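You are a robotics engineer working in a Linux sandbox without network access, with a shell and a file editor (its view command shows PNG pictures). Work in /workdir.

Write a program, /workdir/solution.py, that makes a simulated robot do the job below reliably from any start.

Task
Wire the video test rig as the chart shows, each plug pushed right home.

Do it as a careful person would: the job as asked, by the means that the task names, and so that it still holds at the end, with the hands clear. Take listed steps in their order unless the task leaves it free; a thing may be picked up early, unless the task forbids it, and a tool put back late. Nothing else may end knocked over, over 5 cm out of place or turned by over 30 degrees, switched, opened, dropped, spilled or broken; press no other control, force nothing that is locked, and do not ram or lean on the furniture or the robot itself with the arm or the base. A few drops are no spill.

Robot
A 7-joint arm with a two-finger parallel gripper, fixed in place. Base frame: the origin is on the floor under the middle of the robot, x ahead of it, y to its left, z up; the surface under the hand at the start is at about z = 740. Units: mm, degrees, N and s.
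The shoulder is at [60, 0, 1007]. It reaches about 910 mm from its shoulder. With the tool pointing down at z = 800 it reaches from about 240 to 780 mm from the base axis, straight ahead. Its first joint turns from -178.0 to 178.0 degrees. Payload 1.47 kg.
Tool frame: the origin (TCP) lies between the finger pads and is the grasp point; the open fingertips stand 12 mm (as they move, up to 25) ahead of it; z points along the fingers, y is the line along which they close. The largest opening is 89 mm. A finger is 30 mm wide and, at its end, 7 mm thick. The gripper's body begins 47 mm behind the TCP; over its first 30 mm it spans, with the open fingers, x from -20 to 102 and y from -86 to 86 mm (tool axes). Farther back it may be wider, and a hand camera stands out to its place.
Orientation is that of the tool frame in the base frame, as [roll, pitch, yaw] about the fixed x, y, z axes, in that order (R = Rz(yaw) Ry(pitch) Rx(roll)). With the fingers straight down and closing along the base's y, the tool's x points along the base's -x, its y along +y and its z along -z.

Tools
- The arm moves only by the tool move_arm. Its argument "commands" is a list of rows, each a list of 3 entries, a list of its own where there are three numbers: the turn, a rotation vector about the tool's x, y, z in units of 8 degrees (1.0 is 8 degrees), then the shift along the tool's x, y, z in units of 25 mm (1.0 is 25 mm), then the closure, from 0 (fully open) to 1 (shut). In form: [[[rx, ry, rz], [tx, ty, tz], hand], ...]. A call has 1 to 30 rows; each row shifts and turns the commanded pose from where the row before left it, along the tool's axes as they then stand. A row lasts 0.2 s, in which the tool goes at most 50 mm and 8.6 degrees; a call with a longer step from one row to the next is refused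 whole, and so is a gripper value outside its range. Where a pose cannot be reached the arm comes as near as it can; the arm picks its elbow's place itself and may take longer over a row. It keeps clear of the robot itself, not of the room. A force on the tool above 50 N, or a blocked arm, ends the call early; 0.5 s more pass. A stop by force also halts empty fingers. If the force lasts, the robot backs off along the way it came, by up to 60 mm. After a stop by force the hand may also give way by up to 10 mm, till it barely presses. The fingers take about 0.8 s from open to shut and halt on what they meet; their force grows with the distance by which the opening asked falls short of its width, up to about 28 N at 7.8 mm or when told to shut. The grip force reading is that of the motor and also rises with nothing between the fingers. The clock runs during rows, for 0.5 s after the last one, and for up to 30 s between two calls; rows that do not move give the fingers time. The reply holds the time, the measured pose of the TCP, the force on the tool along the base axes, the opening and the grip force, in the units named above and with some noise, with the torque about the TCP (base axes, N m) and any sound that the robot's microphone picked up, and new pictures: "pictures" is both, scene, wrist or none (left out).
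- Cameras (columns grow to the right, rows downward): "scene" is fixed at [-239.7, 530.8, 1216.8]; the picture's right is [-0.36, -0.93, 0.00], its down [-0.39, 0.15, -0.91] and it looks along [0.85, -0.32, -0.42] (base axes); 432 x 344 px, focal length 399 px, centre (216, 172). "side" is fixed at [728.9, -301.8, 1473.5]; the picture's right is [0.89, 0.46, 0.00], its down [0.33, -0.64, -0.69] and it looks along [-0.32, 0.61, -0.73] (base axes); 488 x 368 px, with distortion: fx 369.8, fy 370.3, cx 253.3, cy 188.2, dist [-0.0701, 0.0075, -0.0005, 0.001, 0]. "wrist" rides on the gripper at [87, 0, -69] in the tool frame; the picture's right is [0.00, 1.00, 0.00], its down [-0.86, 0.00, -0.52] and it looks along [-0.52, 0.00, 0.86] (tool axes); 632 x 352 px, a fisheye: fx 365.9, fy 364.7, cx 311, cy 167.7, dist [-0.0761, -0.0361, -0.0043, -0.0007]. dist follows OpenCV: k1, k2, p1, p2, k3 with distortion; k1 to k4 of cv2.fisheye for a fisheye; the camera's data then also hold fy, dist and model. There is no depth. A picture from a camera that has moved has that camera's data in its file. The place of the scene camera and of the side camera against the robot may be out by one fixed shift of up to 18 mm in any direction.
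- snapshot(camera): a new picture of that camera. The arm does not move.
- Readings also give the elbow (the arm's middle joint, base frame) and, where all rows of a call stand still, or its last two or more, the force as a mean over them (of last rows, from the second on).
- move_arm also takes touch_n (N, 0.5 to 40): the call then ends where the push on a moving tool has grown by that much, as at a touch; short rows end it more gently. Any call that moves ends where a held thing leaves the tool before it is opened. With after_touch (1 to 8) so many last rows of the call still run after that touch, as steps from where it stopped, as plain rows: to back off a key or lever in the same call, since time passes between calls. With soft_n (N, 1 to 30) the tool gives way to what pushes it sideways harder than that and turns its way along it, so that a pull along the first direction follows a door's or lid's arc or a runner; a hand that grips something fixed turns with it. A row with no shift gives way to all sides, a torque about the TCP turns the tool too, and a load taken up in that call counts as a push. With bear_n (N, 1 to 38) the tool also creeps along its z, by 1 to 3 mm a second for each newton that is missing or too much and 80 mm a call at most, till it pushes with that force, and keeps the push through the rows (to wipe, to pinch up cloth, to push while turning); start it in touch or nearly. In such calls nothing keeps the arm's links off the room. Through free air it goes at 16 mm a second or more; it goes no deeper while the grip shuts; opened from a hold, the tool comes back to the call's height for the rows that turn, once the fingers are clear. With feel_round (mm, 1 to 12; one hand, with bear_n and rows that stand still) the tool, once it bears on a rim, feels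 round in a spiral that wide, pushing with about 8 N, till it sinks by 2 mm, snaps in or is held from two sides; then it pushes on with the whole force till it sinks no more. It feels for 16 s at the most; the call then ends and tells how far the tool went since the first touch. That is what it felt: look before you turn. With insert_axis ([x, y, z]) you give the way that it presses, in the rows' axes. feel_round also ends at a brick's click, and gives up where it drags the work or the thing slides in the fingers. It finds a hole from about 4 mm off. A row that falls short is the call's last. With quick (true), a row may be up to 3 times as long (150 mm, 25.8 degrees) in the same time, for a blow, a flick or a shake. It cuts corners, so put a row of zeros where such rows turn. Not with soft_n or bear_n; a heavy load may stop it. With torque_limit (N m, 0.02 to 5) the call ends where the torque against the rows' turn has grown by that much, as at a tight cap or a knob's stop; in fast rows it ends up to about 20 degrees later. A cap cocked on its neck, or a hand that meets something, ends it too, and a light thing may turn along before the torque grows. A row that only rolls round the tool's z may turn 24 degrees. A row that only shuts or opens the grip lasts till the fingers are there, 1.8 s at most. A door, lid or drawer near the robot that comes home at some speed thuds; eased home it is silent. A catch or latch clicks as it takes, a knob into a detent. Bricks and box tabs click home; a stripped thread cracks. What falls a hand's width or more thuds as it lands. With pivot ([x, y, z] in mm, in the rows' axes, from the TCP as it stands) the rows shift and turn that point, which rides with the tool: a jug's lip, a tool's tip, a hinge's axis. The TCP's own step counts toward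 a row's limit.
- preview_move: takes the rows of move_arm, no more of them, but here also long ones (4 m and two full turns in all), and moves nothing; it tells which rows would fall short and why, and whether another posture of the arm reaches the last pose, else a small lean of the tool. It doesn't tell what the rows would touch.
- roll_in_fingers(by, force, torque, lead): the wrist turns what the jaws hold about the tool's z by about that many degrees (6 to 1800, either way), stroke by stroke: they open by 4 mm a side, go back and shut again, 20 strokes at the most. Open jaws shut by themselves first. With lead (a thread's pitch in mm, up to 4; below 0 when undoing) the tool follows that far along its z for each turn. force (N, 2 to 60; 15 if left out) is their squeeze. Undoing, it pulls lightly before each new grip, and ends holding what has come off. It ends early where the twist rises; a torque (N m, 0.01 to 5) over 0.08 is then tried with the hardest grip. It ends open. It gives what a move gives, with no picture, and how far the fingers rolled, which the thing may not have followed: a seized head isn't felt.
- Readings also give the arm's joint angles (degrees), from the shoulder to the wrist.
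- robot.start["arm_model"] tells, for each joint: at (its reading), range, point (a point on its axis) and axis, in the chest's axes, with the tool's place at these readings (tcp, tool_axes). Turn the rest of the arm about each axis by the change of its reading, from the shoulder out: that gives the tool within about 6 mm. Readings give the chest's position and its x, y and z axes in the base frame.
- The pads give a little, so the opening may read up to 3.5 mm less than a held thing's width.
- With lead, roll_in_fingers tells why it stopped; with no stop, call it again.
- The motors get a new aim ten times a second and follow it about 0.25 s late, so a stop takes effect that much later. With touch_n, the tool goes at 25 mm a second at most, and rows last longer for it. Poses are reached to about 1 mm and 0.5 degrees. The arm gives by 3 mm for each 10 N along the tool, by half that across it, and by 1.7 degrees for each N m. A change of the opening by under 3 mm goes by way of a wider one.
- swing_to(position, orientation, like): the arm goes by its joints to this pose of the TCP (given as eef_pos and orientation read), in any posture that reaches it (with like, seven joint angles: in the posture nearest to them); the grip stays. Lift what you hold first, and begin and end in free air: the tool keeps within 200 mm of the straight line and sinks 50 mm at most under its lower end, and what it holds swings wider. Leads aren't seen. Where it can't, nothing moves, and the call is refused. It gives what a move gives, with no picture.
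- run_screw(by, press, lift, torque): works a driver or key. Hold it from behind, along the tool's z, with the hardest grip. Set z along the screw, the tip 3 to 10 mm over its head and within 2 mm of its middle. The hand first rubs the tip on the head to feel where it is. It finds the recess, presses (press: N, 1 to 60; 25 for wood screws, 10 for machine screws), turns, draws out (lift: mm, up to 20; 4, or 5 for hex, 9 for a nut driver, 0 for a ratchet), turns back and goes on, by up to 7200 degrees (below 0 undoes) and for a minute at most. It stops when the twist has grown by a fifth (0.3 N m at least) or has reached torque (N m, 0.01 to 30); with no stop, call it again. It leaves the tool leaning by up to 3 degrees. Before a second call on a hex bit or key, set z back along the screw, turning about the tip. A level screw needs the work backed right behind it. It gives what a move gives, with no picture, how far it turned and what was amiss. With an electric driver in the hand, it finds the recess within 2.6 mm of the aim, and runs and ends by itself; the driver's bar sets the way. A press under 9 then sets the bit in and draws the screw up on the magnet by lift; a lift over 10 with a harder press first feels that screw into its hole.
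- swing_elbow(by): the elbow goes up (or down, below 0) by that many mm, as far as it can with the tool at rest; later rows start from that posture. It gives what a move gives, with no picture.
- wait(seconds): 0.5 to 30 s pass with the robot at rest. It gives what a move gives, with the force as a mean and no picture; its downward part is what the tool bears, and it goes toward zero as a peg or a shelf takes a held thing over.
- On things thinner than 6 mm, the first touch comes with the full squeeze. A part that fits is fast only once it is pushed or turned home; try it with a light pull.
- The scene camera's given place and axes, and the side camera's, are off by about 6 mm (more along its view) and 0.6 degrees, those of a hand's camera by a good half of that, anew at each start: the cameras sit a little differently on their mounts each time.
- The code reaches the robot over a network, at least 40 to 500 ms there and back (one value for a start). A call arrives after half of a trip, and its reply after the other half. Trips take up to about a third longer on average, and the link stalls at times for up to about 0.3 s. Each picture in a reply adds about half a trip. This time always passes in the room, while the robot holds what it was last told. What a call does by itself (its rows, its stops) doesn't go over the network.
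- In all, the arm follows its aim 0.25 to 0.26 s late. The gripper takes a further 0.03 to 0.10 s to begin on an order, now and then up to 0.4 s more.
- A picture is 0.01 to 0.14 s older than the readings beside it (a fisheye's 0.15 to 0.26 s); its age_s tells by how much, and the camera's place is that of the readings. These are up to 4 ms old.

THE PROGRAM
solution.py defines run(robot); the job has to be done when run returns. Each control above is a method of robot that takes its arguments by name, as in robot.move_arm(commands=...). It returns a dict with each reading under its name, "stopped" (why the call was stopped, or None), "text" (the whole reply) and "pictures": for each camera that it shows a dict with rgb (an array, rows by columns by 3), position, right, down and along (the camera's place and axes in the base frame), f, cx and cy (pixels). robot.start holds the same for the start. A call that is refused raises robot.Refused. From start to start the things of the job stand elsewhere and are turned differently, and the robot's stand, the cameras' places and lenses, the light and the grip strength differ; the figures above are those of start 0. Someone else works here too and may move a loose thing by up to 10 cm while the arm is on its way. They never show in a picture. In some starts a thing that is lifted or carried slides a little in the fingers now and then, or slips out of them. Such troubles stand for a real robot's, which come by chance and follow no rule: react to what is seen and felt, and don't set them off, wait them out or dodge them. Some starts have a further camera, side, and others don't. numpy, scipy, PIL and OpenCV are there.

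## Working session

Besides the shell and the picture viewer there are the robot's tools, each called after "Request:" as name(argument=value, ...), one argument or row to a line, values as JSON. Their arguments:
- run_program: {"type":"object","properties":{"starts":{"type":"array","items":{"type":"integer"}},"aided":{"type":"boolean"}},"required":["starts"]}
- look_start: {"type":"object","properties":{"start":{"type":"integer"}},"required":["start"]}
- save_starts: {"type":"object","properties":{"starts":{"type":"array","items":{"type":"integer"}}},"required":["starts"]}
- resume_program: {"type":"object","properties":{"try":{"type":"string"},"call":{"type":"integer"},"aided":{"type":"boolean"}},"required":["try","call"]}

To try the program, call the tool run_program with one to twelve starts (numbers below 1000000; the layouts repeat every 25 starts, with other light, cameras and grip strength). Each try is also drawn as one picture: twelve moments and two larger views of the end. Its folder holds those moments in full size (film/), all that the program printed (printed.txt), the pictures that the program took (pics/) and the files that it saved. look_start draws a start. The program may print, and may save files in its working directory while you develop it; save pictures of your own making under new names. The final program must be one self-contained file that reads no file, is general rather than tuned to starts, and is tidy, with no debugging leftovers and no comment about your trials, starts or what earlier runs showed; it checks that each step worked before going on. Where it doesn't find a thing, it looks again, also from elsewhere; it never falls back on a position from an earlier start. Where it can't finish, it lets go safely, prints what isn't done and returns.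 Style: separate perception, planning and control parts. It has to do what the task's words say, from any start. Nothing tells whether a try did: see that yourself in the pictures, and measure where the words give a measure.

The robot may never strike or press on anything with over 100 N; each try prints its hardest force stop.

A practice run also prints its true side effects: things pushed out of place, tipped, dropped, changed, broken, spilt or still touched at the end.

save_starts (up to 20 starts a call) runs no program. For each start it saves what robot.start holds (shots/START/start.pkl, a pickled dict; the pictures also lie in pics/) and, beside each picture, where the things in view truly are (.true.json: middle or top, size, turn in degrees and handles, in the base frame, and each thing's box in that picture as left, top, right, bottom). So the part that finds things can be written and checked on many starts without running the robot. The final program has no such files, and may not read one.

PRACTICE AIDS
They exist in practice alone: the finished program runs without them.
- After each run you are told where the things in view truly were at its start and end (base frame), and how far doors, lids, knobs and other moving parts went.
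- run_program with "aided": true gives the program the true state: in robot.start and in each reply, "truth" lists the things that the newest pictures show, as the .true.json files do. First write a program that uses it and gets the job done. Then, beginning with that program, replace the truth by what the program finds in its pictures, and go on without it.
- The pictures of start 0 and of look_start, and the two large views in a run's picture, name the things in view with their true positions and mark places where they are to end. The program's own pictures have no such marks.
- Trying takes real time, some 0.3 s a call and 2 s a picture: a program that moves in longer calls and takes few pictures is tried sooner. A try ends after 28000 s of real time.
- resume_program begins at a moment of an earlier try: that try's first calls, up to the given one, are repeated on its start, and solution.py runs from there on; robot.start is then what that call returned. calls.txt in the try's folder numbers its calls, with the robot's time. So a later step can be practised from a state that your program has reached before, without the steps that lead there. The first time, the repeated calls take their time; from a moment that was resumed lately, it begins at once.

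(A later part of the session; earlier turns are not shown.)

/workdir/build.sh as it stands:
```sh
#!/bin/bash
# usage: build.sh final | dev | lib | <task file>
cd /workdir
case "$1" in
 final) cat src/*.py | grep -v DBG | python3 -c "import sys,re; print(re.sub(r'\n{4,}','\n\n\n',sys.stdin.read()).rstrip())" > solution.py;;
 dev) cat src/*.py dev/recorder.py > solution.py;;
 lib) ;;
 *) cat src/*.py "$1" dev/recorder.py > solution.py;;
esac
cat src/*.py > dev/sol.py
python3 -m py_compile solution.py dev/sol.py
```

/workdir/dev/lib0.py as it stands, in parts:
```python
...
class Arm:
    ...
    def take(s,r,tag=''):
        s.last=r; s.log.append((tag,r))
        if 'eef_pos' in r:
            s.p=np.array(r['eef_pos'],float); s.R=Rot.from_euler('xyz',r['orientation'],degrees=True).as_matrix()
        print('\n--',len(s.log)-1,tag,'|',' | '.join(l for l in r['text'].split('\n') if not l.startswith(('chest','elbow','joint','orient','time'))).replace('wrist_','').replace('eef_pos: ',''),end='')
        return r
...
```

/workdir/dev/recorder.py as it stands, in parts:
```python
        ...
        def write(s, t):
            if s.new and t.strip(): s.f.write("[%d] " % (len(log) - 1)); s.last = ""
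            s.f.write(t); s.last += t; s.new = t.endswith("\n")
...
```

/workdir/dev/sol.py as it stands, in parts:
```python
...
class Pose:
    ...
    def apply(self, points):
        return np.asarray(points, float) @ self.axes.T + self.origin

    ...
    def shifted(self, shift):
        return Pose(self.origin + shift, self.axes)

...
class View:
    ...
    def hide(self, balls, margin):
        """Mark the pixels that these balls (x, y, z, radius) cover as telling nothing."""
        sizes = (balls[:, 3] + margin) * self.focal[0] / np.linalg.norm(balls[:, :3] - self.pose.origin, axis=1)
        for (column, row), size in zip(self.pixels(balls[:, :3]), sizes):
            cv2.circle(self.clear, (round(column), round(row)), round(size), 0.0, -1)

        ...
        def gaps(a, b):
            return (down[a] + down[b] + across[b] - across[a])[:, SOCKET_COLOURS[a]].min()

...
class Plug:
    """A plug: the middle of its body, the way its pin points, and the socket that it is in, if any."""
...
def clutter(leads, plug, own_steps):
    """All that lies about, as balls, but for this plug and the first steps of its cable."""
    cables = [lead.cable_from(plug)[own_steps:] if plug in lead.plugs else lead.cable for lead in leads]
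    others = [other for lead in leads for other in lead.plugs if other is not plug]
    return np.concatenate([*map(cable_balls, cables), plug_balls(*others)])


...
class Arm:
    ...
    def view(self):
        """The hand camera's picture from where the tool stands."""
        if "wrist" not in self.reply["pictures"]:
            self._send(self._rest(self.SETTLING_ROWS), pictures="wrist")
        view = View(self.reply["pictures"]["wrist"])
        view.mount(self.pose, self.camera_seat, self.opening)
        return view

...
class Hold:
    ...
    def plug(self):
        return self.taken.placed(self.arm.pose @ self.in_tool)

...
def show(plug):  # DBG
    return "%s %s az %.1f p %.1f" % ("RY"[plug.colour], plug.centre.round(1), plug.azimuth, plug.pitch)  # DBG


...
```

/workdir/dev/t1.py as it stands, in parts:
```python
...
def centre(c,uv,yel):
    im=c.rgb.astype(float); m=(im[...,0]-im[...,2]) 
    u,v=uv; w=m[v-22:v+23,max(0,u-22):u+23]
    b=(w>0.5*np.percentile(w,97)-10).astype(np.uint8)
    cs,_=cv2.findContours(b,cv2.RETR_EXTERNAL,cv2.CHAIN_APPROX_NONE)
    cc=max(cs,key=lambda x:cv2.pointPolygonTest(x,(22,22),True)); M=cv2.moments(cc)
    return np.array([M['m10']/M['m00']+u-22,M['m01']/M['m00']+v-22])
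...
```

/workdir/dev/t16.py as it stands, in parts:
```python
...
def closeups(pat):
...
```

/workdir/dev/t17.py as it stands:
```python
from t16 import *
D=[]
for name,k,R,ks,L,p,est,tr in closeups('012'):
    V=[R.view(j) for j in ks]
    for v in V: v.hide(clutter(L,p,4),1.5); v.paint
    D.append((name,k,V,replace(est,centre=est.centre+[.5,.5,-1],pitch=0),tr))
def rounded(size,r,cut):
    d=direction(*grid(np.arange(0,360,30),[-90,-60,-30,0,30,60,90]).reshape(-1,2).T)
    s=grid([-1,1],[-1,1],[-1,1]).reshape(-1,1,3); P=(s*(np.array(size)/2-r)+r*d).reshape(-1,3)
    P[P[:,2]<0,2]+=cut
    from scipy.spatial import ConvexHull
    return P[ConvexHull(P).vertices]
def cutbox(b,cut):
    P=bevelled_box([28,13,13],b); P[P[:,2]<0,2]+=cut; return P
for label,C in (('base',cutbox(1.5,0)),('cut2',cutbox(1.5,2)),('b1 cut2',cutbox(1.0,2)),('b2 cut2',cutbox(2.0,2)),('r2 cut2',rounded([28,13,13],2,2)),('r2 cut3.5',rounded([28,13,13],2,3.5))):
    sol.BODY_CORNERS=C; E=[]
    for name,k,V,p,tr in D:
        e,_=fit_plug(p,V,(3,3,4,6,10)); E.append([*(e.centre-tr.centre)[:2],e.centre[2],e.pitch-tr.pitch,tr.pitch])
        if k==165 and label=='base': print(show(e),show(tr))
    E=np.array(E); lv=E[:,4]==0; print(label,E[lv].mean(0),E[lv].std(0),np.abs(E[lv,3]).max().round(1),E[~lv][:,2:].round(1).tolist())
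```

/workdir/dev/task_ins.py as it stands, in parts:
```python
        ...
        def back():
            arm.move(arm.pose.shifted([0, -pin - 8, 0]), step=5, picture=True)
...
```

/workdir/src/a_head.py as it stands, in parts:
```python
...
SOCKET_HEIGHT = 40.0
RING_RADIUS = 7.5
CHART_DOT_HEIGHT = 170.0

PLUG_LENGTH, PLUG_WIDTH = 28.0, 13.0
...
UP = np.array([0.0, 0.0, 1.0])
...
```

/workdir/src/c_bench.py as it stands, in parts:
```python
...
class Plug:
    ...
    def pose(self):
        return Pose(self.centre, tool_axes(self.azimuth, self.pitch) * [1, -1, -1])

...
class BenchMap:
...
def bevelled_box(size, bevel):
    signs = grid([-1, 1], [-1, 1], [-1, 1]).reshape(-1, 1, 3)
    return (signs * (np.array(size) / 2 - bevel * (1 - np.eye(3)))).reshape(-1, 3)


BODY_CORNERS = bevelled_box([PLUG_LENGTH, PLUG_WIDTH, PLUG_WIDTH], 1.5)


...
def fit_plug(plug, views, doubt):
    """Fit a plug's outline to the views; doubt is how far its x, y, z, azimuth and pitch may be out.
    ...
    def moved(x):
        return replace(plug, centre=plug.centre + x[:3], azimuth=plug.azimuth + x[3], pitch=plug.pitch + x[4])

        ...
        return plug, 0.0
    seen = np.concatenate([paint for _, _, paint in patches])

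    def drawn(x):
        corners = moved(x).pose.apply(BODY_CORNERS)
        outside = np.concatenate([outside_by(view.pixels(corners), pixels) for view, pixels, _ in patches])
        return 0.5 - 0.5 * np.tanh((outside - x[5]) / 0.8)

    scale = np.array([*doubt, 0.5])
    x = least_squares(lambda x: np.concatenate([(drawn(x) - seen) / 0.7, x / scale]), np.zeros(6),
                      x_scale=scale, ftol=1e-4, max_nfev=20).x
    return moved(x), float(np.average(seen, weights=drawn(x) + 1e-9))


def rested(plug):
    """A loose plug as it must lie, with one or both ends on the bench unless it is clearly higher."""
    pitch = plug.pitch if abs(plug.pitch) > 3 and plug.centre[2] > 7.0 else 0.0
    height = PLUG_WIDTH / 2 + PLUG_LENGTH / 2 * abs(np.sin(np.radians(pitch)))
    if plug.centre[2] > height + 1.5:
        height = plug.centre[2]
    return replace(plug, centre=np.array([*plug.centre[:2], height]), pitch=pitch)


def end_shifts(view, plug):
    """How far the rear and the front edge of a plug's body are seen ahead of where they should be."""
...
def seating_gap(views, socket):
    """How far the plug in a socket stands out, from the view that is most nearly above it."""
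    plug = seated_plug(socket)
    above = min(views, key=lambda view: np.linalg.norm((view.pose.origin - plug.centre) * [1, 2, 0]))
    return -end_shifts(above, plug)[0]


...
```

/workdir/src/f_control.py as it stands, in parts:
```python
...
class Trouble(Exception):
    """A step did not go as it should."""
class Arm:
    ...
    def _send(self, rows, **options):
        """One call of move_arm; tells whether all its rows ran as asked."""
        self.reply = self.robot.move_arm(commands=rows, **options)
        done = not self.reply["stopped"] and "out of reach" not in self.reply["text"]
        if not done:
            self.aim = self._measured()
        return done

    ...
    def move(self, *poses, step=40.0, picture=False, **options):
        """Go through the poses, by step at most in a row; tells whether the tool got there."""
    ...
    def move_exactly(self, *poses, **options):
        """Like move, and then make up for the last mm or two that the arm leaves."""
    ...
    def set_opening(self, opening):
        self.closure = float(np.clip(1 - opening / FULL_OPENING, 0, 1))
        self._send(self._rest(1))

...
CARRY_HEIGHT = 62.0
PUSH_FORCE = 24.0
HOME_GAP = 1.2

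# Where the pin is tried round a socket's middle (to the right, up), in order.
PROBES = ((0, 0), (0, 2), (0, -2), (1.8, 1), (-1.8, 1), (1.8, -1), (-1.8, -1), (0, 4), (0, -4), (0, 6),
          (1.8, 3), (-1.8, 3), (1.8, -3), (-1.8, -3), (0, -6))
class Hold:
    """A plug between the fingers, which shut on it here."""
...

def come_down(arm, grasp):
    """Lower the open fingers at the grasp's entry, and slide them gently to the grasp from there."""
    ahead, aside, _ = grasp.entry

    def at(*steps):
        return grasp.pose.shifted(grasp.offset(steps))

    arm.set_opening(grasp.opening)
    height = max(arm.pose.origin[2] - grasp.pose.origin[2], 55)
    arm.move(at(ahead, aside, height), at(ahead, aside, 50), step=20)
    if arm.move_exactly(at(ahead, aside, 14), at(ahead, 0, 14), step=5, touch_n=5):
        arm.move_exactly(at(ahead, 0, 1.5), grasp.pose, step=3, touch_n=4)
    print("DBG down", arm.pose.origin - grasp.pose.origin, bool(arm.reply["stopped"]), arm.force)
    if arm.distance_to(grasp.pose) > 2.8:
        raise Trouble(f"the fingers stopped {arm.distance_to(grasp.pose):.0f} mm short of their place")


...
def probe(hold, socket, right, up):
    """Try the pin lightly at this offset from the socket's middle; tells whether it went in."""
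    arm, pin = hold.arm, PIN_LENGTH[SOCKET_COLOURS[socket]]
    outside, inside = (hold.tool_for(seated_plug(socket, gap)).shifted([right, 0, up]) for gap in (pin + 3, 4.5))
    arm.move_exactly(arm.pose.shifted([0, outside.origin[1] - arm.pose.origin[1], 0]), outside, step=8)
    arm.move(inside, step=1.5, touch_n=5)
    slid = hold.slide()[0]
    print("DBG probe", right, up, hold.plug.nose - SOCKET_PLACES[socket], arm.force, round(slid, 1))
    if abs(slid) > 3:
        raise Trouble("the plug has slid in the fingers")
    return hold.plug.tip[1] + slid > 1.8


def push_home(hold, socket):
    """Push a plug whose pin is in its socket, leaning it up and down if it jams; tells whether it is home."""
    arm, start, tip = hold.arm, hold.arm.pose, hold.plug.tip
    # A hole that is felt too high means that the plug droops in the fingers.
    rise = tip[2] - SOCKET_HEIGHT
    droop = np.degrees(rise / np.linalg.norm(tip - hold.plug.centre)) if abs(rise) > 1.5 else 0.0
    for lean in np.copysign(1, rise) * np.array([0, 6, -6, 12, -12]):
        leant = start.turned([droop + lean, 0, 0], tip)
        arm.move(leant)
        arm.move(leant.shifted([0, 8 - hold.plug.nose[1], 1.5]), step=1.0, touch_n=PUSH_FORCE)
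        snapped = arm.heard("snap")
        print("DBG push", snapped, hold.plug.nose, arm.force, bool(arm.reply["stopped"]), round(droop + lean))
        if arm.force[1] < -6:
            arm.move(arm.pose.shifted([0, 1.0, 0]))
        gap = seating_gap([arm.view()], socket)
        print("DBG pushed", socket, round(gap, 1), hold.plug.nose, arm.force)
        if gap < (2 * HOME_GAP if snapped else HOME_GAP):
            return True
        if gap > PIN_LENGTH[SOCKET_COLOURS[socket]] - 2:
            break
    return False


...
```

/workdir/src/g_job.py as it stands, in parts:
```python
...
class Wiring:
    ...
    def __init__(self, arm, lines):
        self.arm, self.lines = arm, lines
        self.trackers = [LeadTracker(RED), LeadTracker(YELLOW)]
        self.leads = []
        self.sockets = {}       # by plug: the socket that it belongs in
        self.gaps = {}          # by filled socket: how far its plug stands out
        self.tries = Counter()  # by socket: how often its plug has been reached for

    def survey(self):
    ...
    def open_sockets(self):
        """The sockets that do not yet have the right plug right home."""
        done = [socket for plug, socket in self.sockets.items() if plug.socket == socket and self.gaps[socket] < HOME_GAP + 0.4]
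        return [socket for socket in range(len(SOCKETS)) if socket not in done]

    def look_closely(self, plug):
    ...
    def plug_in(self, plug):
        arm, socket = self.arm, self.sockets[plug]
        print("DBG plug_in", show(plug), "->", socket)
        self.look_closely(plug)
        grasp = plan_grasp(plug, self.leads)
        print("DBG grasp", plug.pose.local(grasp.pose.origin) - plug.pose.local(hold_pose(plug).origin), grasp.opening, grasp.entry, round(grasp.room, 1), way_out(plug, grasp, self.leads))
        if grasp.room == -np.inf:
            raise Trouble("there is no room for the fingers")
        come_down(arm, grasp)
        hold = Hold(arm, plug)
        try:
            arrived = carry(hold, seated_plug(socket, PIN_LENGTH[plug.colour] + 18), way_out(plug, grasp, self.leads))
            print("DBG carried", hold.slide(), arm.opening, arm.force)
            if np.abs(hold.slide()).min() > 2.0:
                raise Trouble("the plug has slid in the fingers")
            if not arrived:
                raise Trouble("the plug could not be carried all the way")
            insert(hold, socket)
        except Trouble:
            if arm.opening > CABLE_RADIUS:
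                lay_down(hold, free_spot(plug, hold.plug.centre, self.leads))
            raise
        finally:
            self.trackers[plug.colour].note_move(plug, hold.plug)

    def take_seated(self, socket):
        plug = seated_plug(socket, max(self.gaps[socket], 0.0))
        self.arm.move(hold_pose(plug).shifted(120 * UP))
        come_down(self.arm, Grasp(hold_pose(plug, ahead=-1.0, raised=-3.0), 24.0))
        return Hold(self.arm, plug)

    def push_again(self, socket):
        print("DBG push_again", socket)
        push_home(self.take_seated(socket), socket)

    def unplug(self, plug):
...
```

View /workdir/view/z.png

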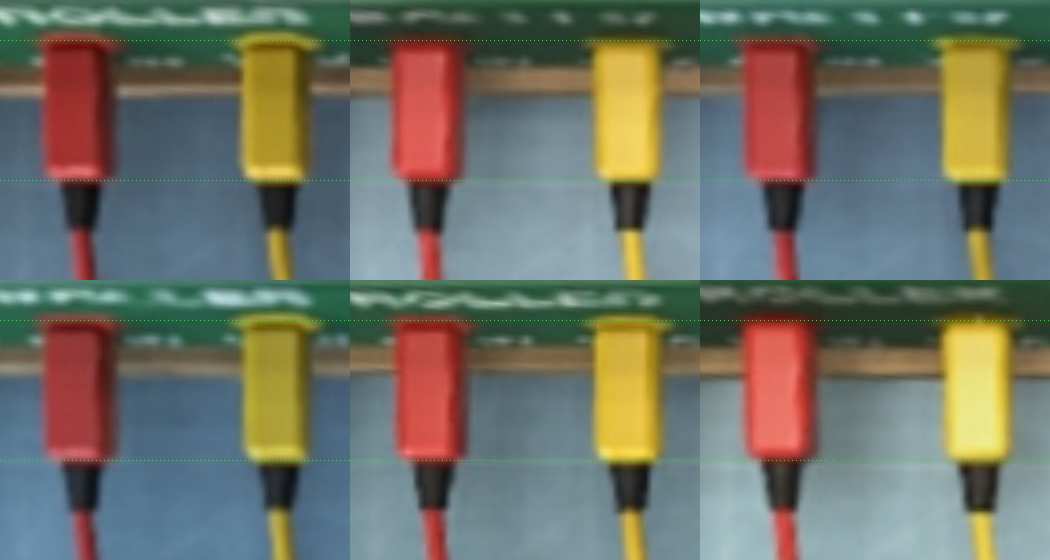

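```bash
cd /workdir && python3 - <<'E'
def sub(p,*pairs):
    s=open(p).read()
    for a,b in pairs:
        assert s.count(a)==1,(p,a,s.count(a)); s=s.replace(a,b)
    open(p,'w').write(s)
sub('src/c_bench.py',
('''BODY_CORNERS = bevelled_box([PLUG_LENGTH, PLUG_WIDTH, PLUG_WIDTH], 1.5)
''','''# The part of a plug's body that shows its colour: the lowest strip is lost in shadow.
SHADED_STRIP = 2.2
BODY_CORNERS = bevelled_box([PLUG_LENGTH, PLUG_WIDTH, PLUG_WIDTH - SHADED_STRIP], 2.0) + SHADED_STRIP / 2 * UP
'''),
('''    x = least_squares(lambda x: np.concatenate([(drawn(x) - seen) / 0.7, x / scale]), np.zeros(6),
                      x_scale=scale, ftol=1e-4, max_nfev=20).x
''','''    x = least_squares(lambda x: np.concatenate([(drawn(x) - seen) / 0.7, x / scale]), np.zeros(6),
                      x_scale=scale, ftol=1e-4, max_nfev=20).x
'''),
('''    pitch = plug.pitch if abs(plug.pitch) > 3 and plug.centre[2] > 7.0 else 0.0''','''    pitch = plug.pitch if abs(plug.pitch) > 3 and plug.centre[2] > PLUG_WIDTH / 2 else 0.0'''),
('''    return -end_shifts(above, plug)[0]''','''    return -end_shifts(above, plug)[0] - RING_THICKNESS'''))
sub('src/a_head.py',("RING_RADIUS = 7.5\n","RING_RADIUS, RING_THICKNESS = 7.5, 0.8\n"))
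E
./build.sh dev; cd dev; cat > t19.py <<'E'
from t16 import *
E=[]
for name,k,R,ks,L,p,est,tr in closeups('012_start[47]'):
    V=[R.view(j) for j in ks]
    for v in V: v.hide(clutter(L,p,4),1.5)
    r=[fit_plug(replace(est,centre=est.centre+d,pitch=q),V,(3,3,4,6,10))[0].pitch for d,q in (([0,0,0],0),([.5,.5,2],-11),([-.5,1,1],9),([0,0,1.3],-11.3))]
    if np.ptp(r)>.6 or k==165: print(name,k,np.round(r,1),tr.pitch)
E
python3 t19.py; grep -B3 -A6 "^\[165\] DBG close" ../runs/012_start7/out.txt | cut -c1-150
```

```text
012_start4 132 [-2.3 -2.9 -2.  -2.9] 0
012_start7 132 [2.  1.7 2.4 1.7] 0
012_start7 165 [-0.9 -1.  -0.8 -1. ] -2
[159] DBG trace 1 [12, 9] margin 125
[159] DBG gaps 1:0.7 3:0.7 5:0.7 6:0.7
[162] DBG plug_in Y [ 326.7 -105.7    9.1] az 45.9 p -10.6 -> 4
[165] DBG close Y [ 326.8 -106.2    8.4] az 45.4 p -10.5 0.95
[165] DBG grasp [0. 0. 0.] 24 [16.  0.  0.] 2.1 [0. 0. 0.]
[174] DBG down [ 0.18 -0.68  0.12] False [-0.42  0.71  0.1 ]
[176] DBG hold 13.1 [-3.6 -4.6] [-0.07  0.17 -0.15]
[178] DBG carried [0.7 0.2] 13.1 [-0.07 -0.08  0.05]
[181] DBG probe 0 0 [-0.13 -8.27 -0.24] [ 0.47  2.8  -2.1 ] 0.4
[183] DBG push True [190.14   0.37  40.29] [ -0.08 -16.33   2.8 ] False 0
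```

```bash
cd /workdir/dev; cat > t19.py <<'E'
from t16 import *
import scipy.optimize as so
sol.BODY_CORNERS=bevelled_box([28,13,13],1.5)
def ls(*a,**k):
    r=so.least_squares(*a,**k); info.append((r.nfev,r.status,round(r.cost))); return r
sol.least_squares=ls
rng=np.random.default_rng(0)
for name,k,R,ks,L,p,est,tr in closeups('012_start7'):
    if k!=165: continue
    V=[R.view(j) for j in ks]
    for v in V: v.hide(clutter(L,p,4),1.5)
    for i in range(6):
        info=[]; print(show(fit_plug(Plug(1,np.array([326.7,-105.7,9.1])+rng.normal(size=3)*.05,45.9,-10.6),V,(3,3,4,6,10))[0]),info)
    for t in (np.float64,np.float32):
        info=[]; print(show(fit_plug(Plug(1,np.array([326.7,-105.7,9.1]),t(45.9),t(-10.6)),V,(3,3,4,6,10))[0]),info,type(p.pitch))
E
python3 t19.py; python3 -c "import scipy,numpy; print(scipy.__version__,numpy.__version__)"
```

```text
Y [ 327.  -106.     8.2] az 45.4 p -4.5 [(10, 2, 69)]
Y [ 327.  -106.     8.2] az 45.4 p -4.5 [(10, 2, 69)]
Y [ 327.  -106.     8.2] az 45.4 p -4.5 [(10, 2, 69)]
Y [ 327.  -106.     8.2] az 45.4 p -4.5 [(10, 2, 69)]
Y [ 327.  -106.     8.2] az 45.4 p -4.5 [(10, 2, 69)]
Y [ 327.  -106.     8.2] az 45.4 p -4.5 [(10, 2, 69)]
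Y [ 327.  -106.     8.2] az 45.4 p -4.5 [(10, 2, 69)] <class 'numpy.float64'>
Y [ 327.  -106.     8.2] az 45.4 p -4.5 [(10, 2, 69)] <class 'numpy.float64'>
1.16.1 2.3.5
```

```bash
cd /workdir && cat > dev/ed.py <<'E'
def sub(p,*pairs):
    p='/workdir/src/'+p; s=open(p).read()
    for a,b in pairs:
        assert s.count(a)==1,(p,a,s.count(a)); s=s.replace(a,b)
    open(p,'w').write(s)
E
cd dev; python3 - <<'E'
from ed import sub
sub('c_bench.py',
('''        corners = moved(x).pose.apply(BODY_CORNERS)
''','''        # Blur and shade make the outline seem a little fatter (x[5]) or longer (x[6]) than it is.
        corners = moved(x).pose.apply(BODY_CORNERS * [1 + x[6] / PLUG_LENGTH, 1, 1])
'''),
("np.array([*doubt, 0.5])","np.array([*doubt, 0.5, 1.0])"),("x / scale]), np.zeros(6),","x / scale]), np.zeros(7),"))
E
../build.sh dev; sed -i "s/^for label,C in .*/for label,C in (('b2 cut2.2',cutbox(2,2.2)),('b1.5 cut2.2',cutbox(1.5,2.2))):/" t17.py; python3 t17.py
```

```text
b2 cut2.2 [-0.07 -0.3   6.48  0.61  0.  ] [0.33 0.39 0.36 0.62 0.  ] 2.3 [[6.3, 1.5, -2.0], [6.7, 1.6, -1.0], [7.1, 0.7, -4.0], [7.7, -0.6, -3.0], [6.7, 1.5, -1.0], [7.3, 0.9, -2.0]]
b1.5 cut2.2 [-0.07 -0.28  6.45  1.12  0.  ] [0.32 0.39 0.35 0.63 0.  ] 2.9 [[6.2, 2.1, -2.0], [6.6, 2.2, -1.0], [7.0, 1.4, -4.0], [7.7, -0.3, -3.0], [6.6, 2.1, -1.0], [7.3, 1.6, -2.0]]
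```

```bash
cd /workdir/dev && python3 - <<'E'
from ed import sub
sub('c_bench.py',("abs(plug.pitch) > 3 and","abs(plug.pitch) > 2.5 and"))
sub('f_control.py',
('''        self.reply = self.robot.move_arm(commands=rows, **options)
''','''        try:
            self.reply = self.robot.move_arm(commands=rows, **options)
        except self.robot.Refused as refusal:
            raise Trouble(f"a move was refused ({refusal})") from refusal
'''),
('''def come_down(arm''','''def take(arm, plug):
    """Shut the fingers on a plug, and shift the grip if the plug turns out to lie farther ahead or back."""
    hold = Hold(arm, plug)
    ahead = (hold.taken.centre - plug.centre) @ plug.heading
    if abs(ahead) < 2.5:
        return hold
    arm.set_opening(PLUG_WIDTH + 6)
    arm.move_exactly(arm.pose.shifted(ahead * plug.heading), step=3, touch_n=4)
    return Hold(arm, hold.taken)


def come_down(arm'''),
("for gap in (pin + 3, 4.5))","for gap in (pin + 3, 3))"),
("arm.move(inside, step=1.5, touch_n=5)","arm.move(inside, step=1.2, touch_n=PROBE_FORCE)"),
("PUSH_FORCE = 24.0\nHOME_GAP = 1.2","PROBE_FORCE, PUSH_FORCE = 9.0, 24.0\nHOME_GAP = 1.1"),
("if gap < (2 * HOME_GAP if snapped else HOME_GAP):","if gap < (2 * HOME_GAP if snapped else HOME_GAP):"),
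("SOCKET_COLOURS[socket]] - 2:","SOCKET_COLOURS[socket]] - 2.5:"),
("(0, -2), (1.8, 1), (-1.8, 1), (1.8, -1), (-1.8, -1), (0, 4), (0, -4), (0, 6),","(0, -2), (0, 4), (1.8, 1), (-1.8, 1), (1.8, -1), (-1.8, -1), (0, -4), (0, 6),"))
sub('g_job.py',
("        hold = Hold(arm, plug)\n","        hold = take(arm, plug)\n"),
("        return Hold(self.arm, plug)\n","        return take(self.arm, plug)\n"),
('''        self.tries = Counter()  # by socket: how often its plug has been reached for
''','''        self.misread = Counter()  # by socket: how far a plug seems to stand out there when it is home
        self.tries = Counter()    # by socket: how often its plug has been reached for
'''),
("self.sockets = {}       #","self.sockets = {}         #"),("self.gaps = {}          #","self.gaps = {}            #"),
('''        done = [socket for plug, socket in self.sockets.items() if plug.socket == socket and self.gaps[socket] < HOME_GAP + 0.4]
''','''        done = [socket for plug, socket in self.sockets.items()
                if plug.socket == socket and self.gaps[socket] - self.misread[socket] < HOME_GAP]
'''),
('''        push_home(self.take_seated(socket), socket)
''','''        hold = self.take_seated(socket)
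        was_home = seating_gap([self.arm.view()], socket) < HOME_GAP
        if push_home(hold, socket) and was_home:
            self.misread[socket] = min(self.gaps[socket], HOME_GAP) - HOME_GAP / 2
'''))
E
../build.sh dev
```

```text
(no output)
```

Request:
run_program(
  starts=[114,115,116,117,118,119,120,121,122,123,124],
  aided=true,
)

```text
start 114: the program ran to its end; ended at 791 s after 376 calls; force stops 0; side effects: none; picture: runs/013_start114/film.png
truly, at the start (base frame, mm): yellow video lead middle [280.0, 424.0, 743.0]; yellow video plug middle [322.0, 527.0, 746.0], turned -34.0 degrees; yellow video plug middle [361.0, 500.0, 746.0], turned -34.0 degrees; red power lead middle [337.0, 316.0, 743.0]; red power plug middle [380.0, 416.0, 746.0], turned -36.0 degrees; red power plug middle [419.0, 388.0, 746.0], turned -36.0 degrees; red power lead middle [449.0, 148.0, 743.0]; red power plug middle [451.0, 257.0, 746.0], turned -14.0 degrees; red power plug middle [497.0, 246.0, 746.0], turned -14.0 degrees; yellow video lead middle [565.0, 78.0, 743.0]; yellow video plug middle [589.0, 186.0, 746.0], turned -25.0 degrees; yellow video plug middle [632.0, 166.0, 746.0], turned -25.0 degrees; red power lead middle [589.0, -54.0, 743.0]; red power plug middle [638.0, 43.0, 746.0], turned -39.0 degrees; red power plug middle [675.0, 13.0, 746.0], turned -39.0 degrees
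truly, at the end (base frame, mm): yellow video lead middle [387.0, 341.0, 760.0]; yellow video plug middle [421.0, 457.0, 780.0], turned -45.0 degrees; yellow video plug middle [499.0, 379.0, 780.0], turned -45.0 degrees; red power lead middle [460.0, 284.0, 760.0]; red power plug middle [448.0, 427.0, 780.0], turned -45.0 degrees; red power plug middle [604.0, 272.0, 780.0], turned -45.0 degrees; red power lead middle [506.0, 225.0, 760.0]; red power plug middle [526.0, 349.0, 780.0], turned -45.0 degrees; red power plug middle [632.0, 243.0, 780.0], turned -46.0 degrees; yellow video lead middle [565.0, 177.0, 763.0]; yellow video plug middle [556.0, 323.0, 780.0], turned -45.0 degrees; yellow video plug middle [711.0, 167.0, 780.0], turned -45.0 degrees; red power lead middle [625.0, 103.0, 761.0]; red power plug middle [660.0, 215.0, 780.0], turned -45.0 degrees; red power plug middle [738.0, 137.0, 780.0], turned -44.0 degrees
The rig is wired as the chart shows, with every plug home.

start 115: the program ran to its end; ended at 912 s after 357 calls; force stops 0; side effects: none; picture: runs/013_start115/film.png
truly, at the start (base frame, mm): yellow video lead middle [214.0, 381.0, 743.0]; yellow video plug middle [262.0, 489.0, 746.0], turned -29.0 degrees; yellow video plug middle [286.0, 453.0, 747.0], turned -31.0 degrees; red power lead middle [311.0, 360.0, 743.0]; red power plug middle [404.0, 416.0, 746.0], turned -71.0 degrees; red power plug middle [420.0, 371.0, 746.0], turned -72.0 degrees; red power lead middle [433.0, 298.0, 743.0]; red power plug middle [525.0, 358.0, 746.0], turned -70.0 degrees; red power plug middle [541.0, 313.0, 746.0], turned -70.0 degrees; yellow video lead middle [517.0, 121.0, 743.0]; yellow video plug middle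 [545.0, 229.0, 746.0], turned -27.0 degrees; yellow video plug middle [588.0, 208.0, 746.0], turned -27.0 degrees; red power lead middle [575.0, 44.0, 743.0]; red power plug middle [605.0, 149.0, 746.0], turned -29.0 degrees; red power plug middle [647.0, 125.0, 746.0], turned -29.0 degrees
truly, at the end (base frame, mm): yellow video lead middle [351.0, 448.0, 761.0]; yellow video plug middle [386.0, 563.0, 780.0], turned -45.0 degrees; yellow video plug middle [464.0, 485.0, 780.0], turned -45.0 degrees; red power lead middle [425.0, 390.0, 760.0]; red power plug middle [413.0, 533.0, 780.0], turned -45.0 degrees; red power plug middle [568.0, 377.0, 780.0], turned -45.0 degrees; red power lead middle [471.0, 331.0, 760.0]; red power plug middle [490.0, 455.0, 780.0], turned -45.0 degrees; red power plug middle [596.0, 349.0, 780.0], turned -45.0 degrees; yellow video lead middle [530.0, 283.0, 763.0]; yellow video plug middle [520.0, 428.0, 780.0], turned -45.0 degrees; yellow video plug middle [676.0, 273.0, 780.0], turned -45.0 degrees; red power lead middle [589.0, 209.0, 761.0]; red power plug middle [625.0, 321.0, 780.0], turned -45.0 degrees; red power plug middle [703.0, 243.0, 780.0], turned -45.0 degrees
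The rig is wired as the chart shows, with every plug home.

start 116: the program ran to its end; ended at 932 s after 432 calls; force stops 0; side effects: none; picture: runs/013_start116/film.png
truly, at the start (base frame, mm): yellow video lead middle [247.0, 465.0, 743.0]; yellow video plug middle [290.0, 567.0, 746.0], turned -35.0 degrees; yellow video plug middle [329.0, 540.0, 746.0], turned -35.0 degrees; red power lead middle [314.0, 363.0, 743.0]; red power plug middle [398.0, 432.0, 746.0], turned -64.0 degrees; red power plug middle [420.0, 389.0, 746.0], turned -64.0 degrees; red power lead middle [453.0, 289.0, 743.0]; red power plug middle [529.0, 366.0, 746.0], turned -54.0 degrees; red power plug middle [557.0, 327.0, 746.0], turned -54.0 degrees; yellow video lead middle [378.0, 155.0, 740.0]; yellow video plug middle [425.0, 255.0, 747.0], turned -38.0 degrees; yellow video plug middle [463.0, 226.0, 746.0], turned -38.0 degrees; red power lead middle [601.0, 123.0, 743.0]; red power plug middle [638.0, 226.0, 746.0], turned -33.0 degrees; red power plug middle [678.0, 200.0, 746.0], turned -33.0 degrees
truly, at the end (base frame, mm): yellow video lead middle [350.0, 448.0, 761.0]; yellow video plug middle [386.0, 563.0, 780.0], turned -45.0 degrees; yellow video plug middle [464.0, 485.0, 780.0], turned -45.0 degrees; red power lead middle [425.0, 390.0, 760.0]; red power plug middle [413.0, 533.0, 780.0], turned -45.0 degrees; red power plug middle [568.0, 378.0, 780.0], turned -45.0 degrees; red power lead middle [469.0, 331.0, 760.0]; red power plug middle [490.0, 455.0, 780.0], turned -44.0 degrees; red power plug middle [596.0, 349.0, 780.0], turned -45.0 degrees; yellow video lead middle [534.0, 279.0, 765.0]; yellow video plug middle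 [520.0, 429.0, 780.0], turned -45.0 degrees; yellow video plug middle [676.0, 273.0, 780.0], turned -45.0 degrees; red power lead middle [590.0, 209.0, 760.0]; red power plug middle [625.0, 321.0, 780.0], turned -44.0 degrees; red power plug middle [702.0, 243.0, 780.0], turned -45.0 degrees
The rig is wired as the chart shows, with every plug home.

start 117: the program ran to its end; ended at 835 s after 372 calls; force stops 0; side effects: none; picture: runs/013_start117/film.png
truly, at the start (base frame, mm): yellow video lead middle [340.0, 335.0, 745.0]; yellow video plug middle [334.0, 446.0, 746.0], turned -7.0 degrees; yellow video plug middle [380.0, 440.0, 746.0], turned -11.0 degrees; red power lead middle [345.0, 321.0, 744.0]; red power plug middle [421.0, 395.0, 747.0], turned -60.0 degrees; red power plug middle [452.0, 356.0, 747.0], turned -62.0 degrees; red power lead middle [417.0, 163.0, 743.0]; red power plug middle [457.0, 265.0, 746.0], turned -34.0 degrees; red power plug middle [496.0, 238.0, 746.0], turned -34.0 degrees; yellow video lead middle [517.0, 80.0, 743.0]; yellow video plug middle [560.0, 186.0, 746.0], turned -33.0 degrees; yellow video plug middle [595.0, 154.0, 746.0], turned -33.0 degrees; red power lead middle [595.0, 24.0, 743.0]; red power plug middle [610.0, 116.0, 746.0], turned -31.0 degrees; red power plug middle [682.0, 116.0, 746.0], turned -40.0 degrees
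truly, at the end (base frame, mm): yellow video lead middle [351.0, 377.0, 760.0]; yellow video plug middle [386.0, 492.0, 780.0], turned -45.0 degrees; yellow video plug middle [464.0, 415.0, 780.0], turned -45.0 degrees; red power lead middle [425.0, 317.0, 764.0]; red power plug middle [413.0, 462.0, 780.0], turned -45.0 degrees; red power plug middle [568.0, 307.0, 780.0], turned -45.0 degrees; red power lead middle [472.0, 260.0, 759.0]; red power plug middle [490.0, 385.0, 780.0], turned -45.0 degrees; red power plug middle [596.0, 279.0, 780.0], turned -45.0 degrees; yellow video lead middle [530.0, 213.0, 764.0]; yellow video plug middle [520.0, 358.0, 780.0], turned -45.0 degrees; yellow video plug middle [676.0, 203.0, 780.0], turned -45.0 degrees; red power lead middle [590.0, 138.0, 761.0]; red power plug middle [625.0, 250.0, 780.0], turned -45.0 degrees; red power plug middle [703.0, 173.0, 780.0], turned -45.0 degrees
The rig is wired as the chart shows, with every plug home.

start 118: the program ran to its end; ended at 888 s after 395 calls; force stops 0; side effects: none; picture: runs/013_start118/film.png
truly, at the start (base frame, mm): yellow video lead middle [260.0, 405.0, 743.0]; yellow video plug middle [319.0, 500.0, 746.0], turned -44.0 degrees; yellow video plug middle [353.0, 466.0, 746.0], turned -44.0 degrees; red power lead middle [358.0, 281.0, 743.0]; red power plug middle [426.0, 366.0, 746.0], turned -52.0 degrees; red power plug middle [456.0, 328.0, 746.0], turned -52.0 degrees; red power lead middle [447.0, 201.0, 743.0]; red power plug middle [536.0, 264.0, 746.0], turned -68.0 degrees; red power plug middle [554.0, 219.0, 746.0], turned -68.0 degrees; yellow video lead middle [555.0, 78.0, 743.0]; yellow video plug middle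 [607.0, 176.0, 746.0], turned -40.0 degrees; yellow video plug middle [643.0, 145.0, 746.0], turned -40.0 degrees; red power lead middle [541.0, -38.0, 742.0]; red power plug middle [619.0, 38.0, 746.0], turned -58.0 degrees; red power plug middle [644.0, -2.0, 746.0], turned -58.0 degrees
truly, at the end (base frame, mm): yellow video lead middle [386.0, 342.0, 761.0]; yellow video plug middle [421.0, 457.0, 780.0], turned -45.0 degrees; yellow video plug middle [499.0, 379.0, 780.0], turned -45.0 degrees; red power lead middle [459.0, 283.0, 764.0]; red power plug middle [448.0, 427.0, 780.0], turned -45.0 degrees; red power plug middle [603.0, 272.0, 780.0], turned -45.0 degrees; red power lead middle [507.0, 225.0, 759.0]; red power plug middle [526.0, 349.0, 780.0], turned -45.0 degrees; red power plug middle [632.0, 243.0, 780.0], turned -45.0 degrees; yellow video lead middle [564.0, 178.0, 763.0]; yellow video plug middle [556.0, 323.0, 780.0], turned -45.0 degrees; yellow video plug middle [711.0, 167.0, 780.0], turned -45.0 degrees; red power lead middle [625.0, 103.0, 761.0]; red power plug middle [660.0, 215.0, 780.0], turned -45.0 degrees; red power plug middle [738.0, 137.0, 780.0], turned -45.0 degrees
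The rig is wired as the chart shows, with every plug home.

start 119: the program ran to its end; ended at 820 s after 388 calls; force stops 0; side effects: none; picture: runs/013_start119/film.png
truly, at the start (base frame, mm): yellow video lead middle [317.0, 265.0, 743.0]; yellow video plug middle [377.0, 360.0, 746.0], turned -44.0 degrees; yellow video plug middle [411.0, 325.0, 747.0], turned -46.0 degrees; red power lead middle [375.0, 238.0, 744.0]; red power plug middle [469.0, 292.0, 746.0], turned -72.0 degrees; red power plug middle [485.0, 247.0, 746.0], turned -73.0 degrees; red power lead middle [439.0, 119.0, 743.0]; red power plug middle [506.0, 205.0, 746.0], turned -51.0 degrees; red power plug middle [536.0, 168.0, 746.0], turned -51.0 degrees; yellow video lead middle [555.0, -14.0, 744.0]; yellow video plug middle [565.0, 98.0, 746.0], turned -20.0 degrees; yellow video plug middle [611.0, 80.0, 747.0], turned -18.0 degrees; red power lead middle [607.0, -31.0, 744.0]; red power plug middle [699.0, 32.0, 746.0], turned -70.0 degrees; red power plug middle [713.0, -14.0, 746.0], turned -67.0 degrees
truly, at the end (base frame, mm): yellow video lead middle [429.0, 301.0, 760.0]; yellow video plug middle [457.0, 422.0, 780.0], turned -45.0 degrees; yellow video plug middle [534.0, 344.0, 780.0], turned -45.0 degrees; red power lead middle [494.0, 248.0, 763.0]; red power plug middle [483.0, 392.0, 780.0], turned -44.0 degrees; red power plug middle [639.0, 236.0, 780.0], turned -45.0 degrees; red power lead middle [542.0, 189.0, 759.0]; red power plug middle [561.0, 314.0, 780.0], turned -45.0 degrees; red power plug middle [667.0, 208.0, 780.0], turned -45.0 degrees; yellow video lead middle [605.0, 158.0, 768.0]; yellow video plug middle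 [591.0, 287.0, 780.0], turned -44.0 degrees; yellow video plug middle [746.0, 132.0, 780.0], turned -45.0 degrees; red power lead middle [649.0, 82.0, 767.0]; red power plug middle [695.0, 180.0, 780.0], turned -46.0 degrees; red power plug middle [773.0, 102.0, 780.0], turned -45.0 degrees
The rig is wired as the chart shows, with every plug home.

start 120: the program ran to its end; ended at 735 s after 345 calls; force stops 0; side effects: none; picture: runs/013_start120/film.png
truly, at the start (base frame, mm): yellow video lead middle [213.0, 371.0, 743.0]; yellow video plug middle [298.0, 443.0, 746.0], turned -62.0 degrees; yellow video plug middle [321.0, 401.0, 746.0], turned -62.0 degrees; red power lead middle [375.0, 227.0, 743.0]; red power plug middle [413.0, 328.0, 746.0], turned -31.0 degrees; red power plug middle [454.0, 304.0, 746.0], turned -33.0 degrees; red power lead middle [452.0, 205.0, 744.0]; red power plug middle [539.0, 268.0, 746.0], turned -67.0 degrees; red power plug middle [560.0, 224.0, 746.0], turned -67.0 degrees; yellow video lead middle [533.0, 58.0, 743.0]; yellow video plug middle [614.0, 135.0, 746.0], turned -59.0 degrees; yellow video plug middle [639.0, 94.0, 746.0], turned -59.0 degrees; red power lead middle [620.0, -40.0, 743.0]; red power plug middle [664.0, 60.0, 746.0], turned -37.0 degrees; red power plug middle [703.0, 31.0, 746.0], turned -37.0 degrees
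truly, at the end (base frame, mm): yellow video lead middle [386.0, 342.0, 761.0]; yellow video plug middle [421.0, 457.0, 780.0], turned -45.0 degrees; yellow video plug middle [499.0, 379.0, 780.0], turned -45.0 degrees; red power lead middle [460.0, 283.0, 762.0]; red power plug middle [448.0, 427.0, 780.0], turned -45.0 degrees; red power plug middle [603.0, 272.0, 780.0], turned -45.0 degrees; red power lead middle [507.0, 225.0, 759.0]; red power plug middle [526.0, 349.0, 780.0], turned -45.0 degrees; red power plug middle [632.0, 243.0, 780.0], turned -45.0 degrees; yellow video lead middle [565.0, 177.0, 764.0]; yellow video plug middle [556.0, 323.0, 780.0], turned -45.0 degrees; yellow video plug middle [711.0, 167.0, 780.0], turned -45.0 degrees; red power lead middle [625.0, 103.0, 761.0]; red power plug middle [660.0, 215.0, 781.0], turned -45.0 degrees; red power plug middle [738.0, 137.0, 780.0], turned -45.0 degrees
The rig is wired as the chart shows, with every plug home.

start 121: the program ran to its end; ended at 788 s after 365 calls; force stops 0; side effects: none; picture: runs/013_start121/film.png
truly, at the start (base frame, mm): yellow video lead middle [306.0, 360.0, 743.0]; yellow video plug middle [347.0, 464.0, 746.0], turned -34.0 degrees; yellow video plug middle [387.0, 437.0, 746.0], turned -34.0 degrees; red power lead middle [356.0, 198.0, 744.0]; red power plug middle [419.0, 302.0, 746.0], turned -39.0 degrees; red power plug middle [427.0, 256.0, 747.0], turned -29.0 degrees; red power lead middle [441.0, 178.0, 743.0]; red power plug middle [521.0, 251.0, 746.0], turned -57.0 degrees; red power plug middle [546.0, 212.0, 746.0], turned -61.0 degrees; yellow video lead middle [588.0, 34.0, 743.0]; yellow video plug middle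 [641.0, 132.0, 746.0], turned -41.0 degrees; yellow video plug middle [677.0, 100.0, 746.0], turned -41.0 degrees; red power lead middle [713.0, -49.0, 743.0]; red power plug middle [727.0, 59.0, 746.0], turned -20.0 degrees; red power plug middle [772.0, 42.0, 746.0], turned -20.0 degrees
truly, at the end (base frame, mm): yellow video lead middle [496.0, 291.0, 775.0]; yellow video plug middle [457.0, 421.0, 780.0], turned -43.0 degrees; yellow video plug middle [534.0, 343.0, 780.0], turned -44.0 degrees; red power lead middle [486.0, 260.0, 767.0]; red power plug middle [483.0, 392.0, 780.0], turned -45.0 degrees; red power plug middle [639.0, 236.0, 780.0], turned -45.0 degrees; red power lead middle [543.0, 189.0, 758.0]; red power plug middle [561.0, 314.0, 780.0], turned -45.0 degrees; red power plug middle [667.0, 208.0, 780.0], turned -46.0 degrees; yellow video lead middle [602.0, 141.0, 761.0]; yellow video plug middle [591.0, 287.0, 780.0], turned -45.0 degrees; yellow video plug middle [747.0, 132.0, 780.0], turned -45.0 degrees; red power lead middle [662.0, 66.0, 761.0]; red power plug middle [696.0, 180.0, 780.0], turned -45.0 degrees; red power plug middle [773.0, 102.0, 780.0], turned -44.0 degrees
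The rig is wired as the chart shows, with every plug home.

start 122: the program ran to its end; ended at 764 s after 359 calls; force stops 0; side effects: none; picture: runs/013_start122/film.png
truly, at the start (base frame, mm): yellow video lead middle [361.0, 346.0, 743.0]; yellow video plug middle [430.0, 433.0, 746.0], turned -51.0 degrees; yellow video plug middle [460.0, 396.0, 746.0], turned -51.0 degrees; red power lead middle [410.0, 224.0, 743.0]; red power plug middle [473.0, 313.0, 746.0], turned -48.0 degrees; red power plug middle [505.0, 278.0, 746.0], turned -48.0 degrees; red power lead middle [570.0, 157.0, 743.0]; red power plug middle [593.0, 264.0, 746.0], turned -25.0 degrees; red power plug middle [637.0, 243.0, 746.0], turned -25.0 degrees; yellow video lead middle [583.0, 23.0, 743.0]; yellow video plug middle [593.0, 134.0, 747.0], turned -17.0 degrees; yellow video plug middle [639.0, 119.0, 746.0], turned -18.0 degrees; red power lead middle [670.0, 60.0, 743.0]; red power plug middle [698.0, 170.0, 746.0], turned -43.0 degrees; red power plug middle [733.0, 137.0, 746.0], turned -43.0 degrees
truly, at the end (base frame, mm): yellow video lead middle [455.0, 344.0, 760.0]; yellow video plug middle [492.0, 457.0, 780.0], turned -45.0 degrees; yellow video plug middle [570.0, 379.0, 780.0], turned -45.0 degrees; red power lead middle [533.0, 280.0, 763.0]; red power plug middle [519.0, 427.0, 780.0], turned -44.0 degrees; red power plug middle [674.0, 272.0, 780.0], turned -45.0 degrees; red power lead middle [578.0, 224.0, 759.0]; red power plug middle [597.0, 349.0, 780.0], turned -45.0 degrees; red power plug middle [703.0, 243.0, 780.0], turned -45.0 degrees; yellow video lead middle [637.0, 176.0, 764.0]; yellow video plug middle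 [626.0, 322.0, 779.0], turned -45.0 degrees; yellow video plug middle [782.0, 167.0, 780.0], turned -45.0 degrees; red power lead middle [714.0, 90.0, 761.0]; red power plug middle [731.0, 215.0, 780.0], turned -44.0 degrees; red power plug middle [808.0, 137.0, 781.0], turned -45.0 degrees
The rig is wired as the chart shows, with every plug home.

start 123: the program ran to its end; ended at 783 s after 366 calls; force stops 0; side effects: none; picture: runs/013_start123/film.png
truly, at the start (base frame, mm): yellow video lead middle [413.0, 312.0, 743.0]; yellow video plug middle [403.0, 420.0, 746.0], turned -12.0 degrees; yellow video plug middle [455.0, 418.0, 746.0], turned -10.0 degrees; red power lead middle [431.0, 282.0, 745.0]; red power plug middle [518.0, 349.0, 747.0], turned -62.0 degrees; red power plug middle [534.0, 309.0, 746.0], turned -64.0 degrees; red power lead middle [558.0, 150.0, 743.0]; red power plug middle [612.0, 244.0, 746.0], turned -42.0 degrees; red power plug middle [648.0, 212.0, 746.0], turned -44.0 degrees; yellow video lead middle [607.0, 72.0, 743.0]; yellow video plug middle [656.0, 172.0, 746.0], turned -36.0 degrees; yellow video plug middle [693.0, 142.0, 746.0], turned -40.0 degrees; red power lead middle [756.0, -41.0, 743.0]; red power plug middle [762.0, 68.0, 746.0], turned -16.0 degrees; red power plug middle [808.0, 55.0, 746.0], turned -16.0 degrees
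truly, at the end (base frame, mm): yellow video lead middle [456.0, 342.0, 761.0]; yellow video plug middle [492.0, 457.0, 780.0], turned -46.0 degrees; yellow video plug middle [570.0, 379.0, 780.0], turned -45.0 degrees; red power lead middle [530.0, 283.0, 764.0]; red power plug middle [519.0, 427.0, 781.0], turned -45.0 degrees; red power plug middle [674.0, 272.0, 780.0], turned -45.0 degrees; red power lead middle [579.0, 224.0, 759.0]; red power plug middle [596.0, 349.0, 780.0], turned -45.0 degrees; red power plug middle [703.0, 243.0, 780.0], turned -45.0 degrees; yellow video lead middle [635.0, 178.0, 763.0]; yellow video plug middle [626.0, 323.0, 780.0], turned -45.0 degrees; yellow video plug middle [782.0, 167.0, 780.0], turned -45.0 degrees; red power lead middle [696.0, 103.0, 761.0]; red power plug middle [731.0, 215.0, 780.0], turned -45.0 degrees; red power plug middle [809.0, 137.0, 780.0], turned -44.0 degrees
The rig is wired as the chart shows, with every plug home.

start 124: the program ran to its end; ended at 790 s after 362 calls; force stops 0; side effects: none; picture: runs/013_start124/film.png
truly, at the start (base frame, mm): yellow video lead middle [353.0, 297.0, 743.0]; yellow video plug middle [384.0, 404.0, 746.0], turned -29.0 degrees; yellow video plug middle [426.0, 381.0, 746.0], turned -29.0 degrees; red power lead middle [427.0, 198.0, 743.0]; red power plug middle [520.0, 256.0, 746.0], turned -71.0 degrees; red power plug middle [535.0, 211.0, 746.0], turned -71.0 degrees; red power lead middle [545.0, 50.0, 743.0]; red power plug middle [581.0, 153.0, 746.0], turned -32.0 degrees; red power plug middle [622.0, 128.0, 746.0], turned -32.0 degrees; yellow video lead middle [609.0, -31.0, 744.0]; yellow video plug middle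 [653.0, 72.0, 746.0], turned -34.0 degrees; yellow video plug middle [693.0, 42.0, 747.0], turned -37.0 degrees; red power lead middle [661.0, -53.0, 743.0]; red power plug middle [732.0, 29.0, 746.0], turned -53.0 degrees; red power plug middle [761.0, -9.0, 746.0], turned -53.0 degrees
truly, at the end (base frame, mm): yellow video lead middle [455.0, 273.0, 761.0]; yellow video plug middle [492.0, 386.0, 780.0], turned -45.0 degrees; yellow video plug middle [570.0, 308.0, 780.0], turned -45.0 degrees; red power lead middle [532.0, 211.0, 762.0]; red power plug middle [519.0, 356.0, 780.0], turned -44.0 degrees; red power plug middle [674.0, 201.0, 780.0], turned -45.0 degrees; red power lead middle [579.0, 153.0, 760.0]; red power plug middle [596.0, 279.0, 780.0], turned -45.0 degrees; red power plug middle [702.0, 173.0, 780.0], turned -45.0 degrees; yellow video lead middle [635.0, 107.0, 764.0]; yellow video plug middle [626.0, 252.0, 780.0], turned -45.0 degrees; yellow video plug middle [782.0, 96.0, 780.0], turned -45.0 degrees; red power lead middle [696.0, 32.0, 761.0]; red power plug middle [731.0, 144.0, 780.0], turned -45.0 degrees; red power plug middle [809.0, 67.0, 780.0], turned -45.0 degrees
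The rig is wired as the chart shows, with every plug home.
```

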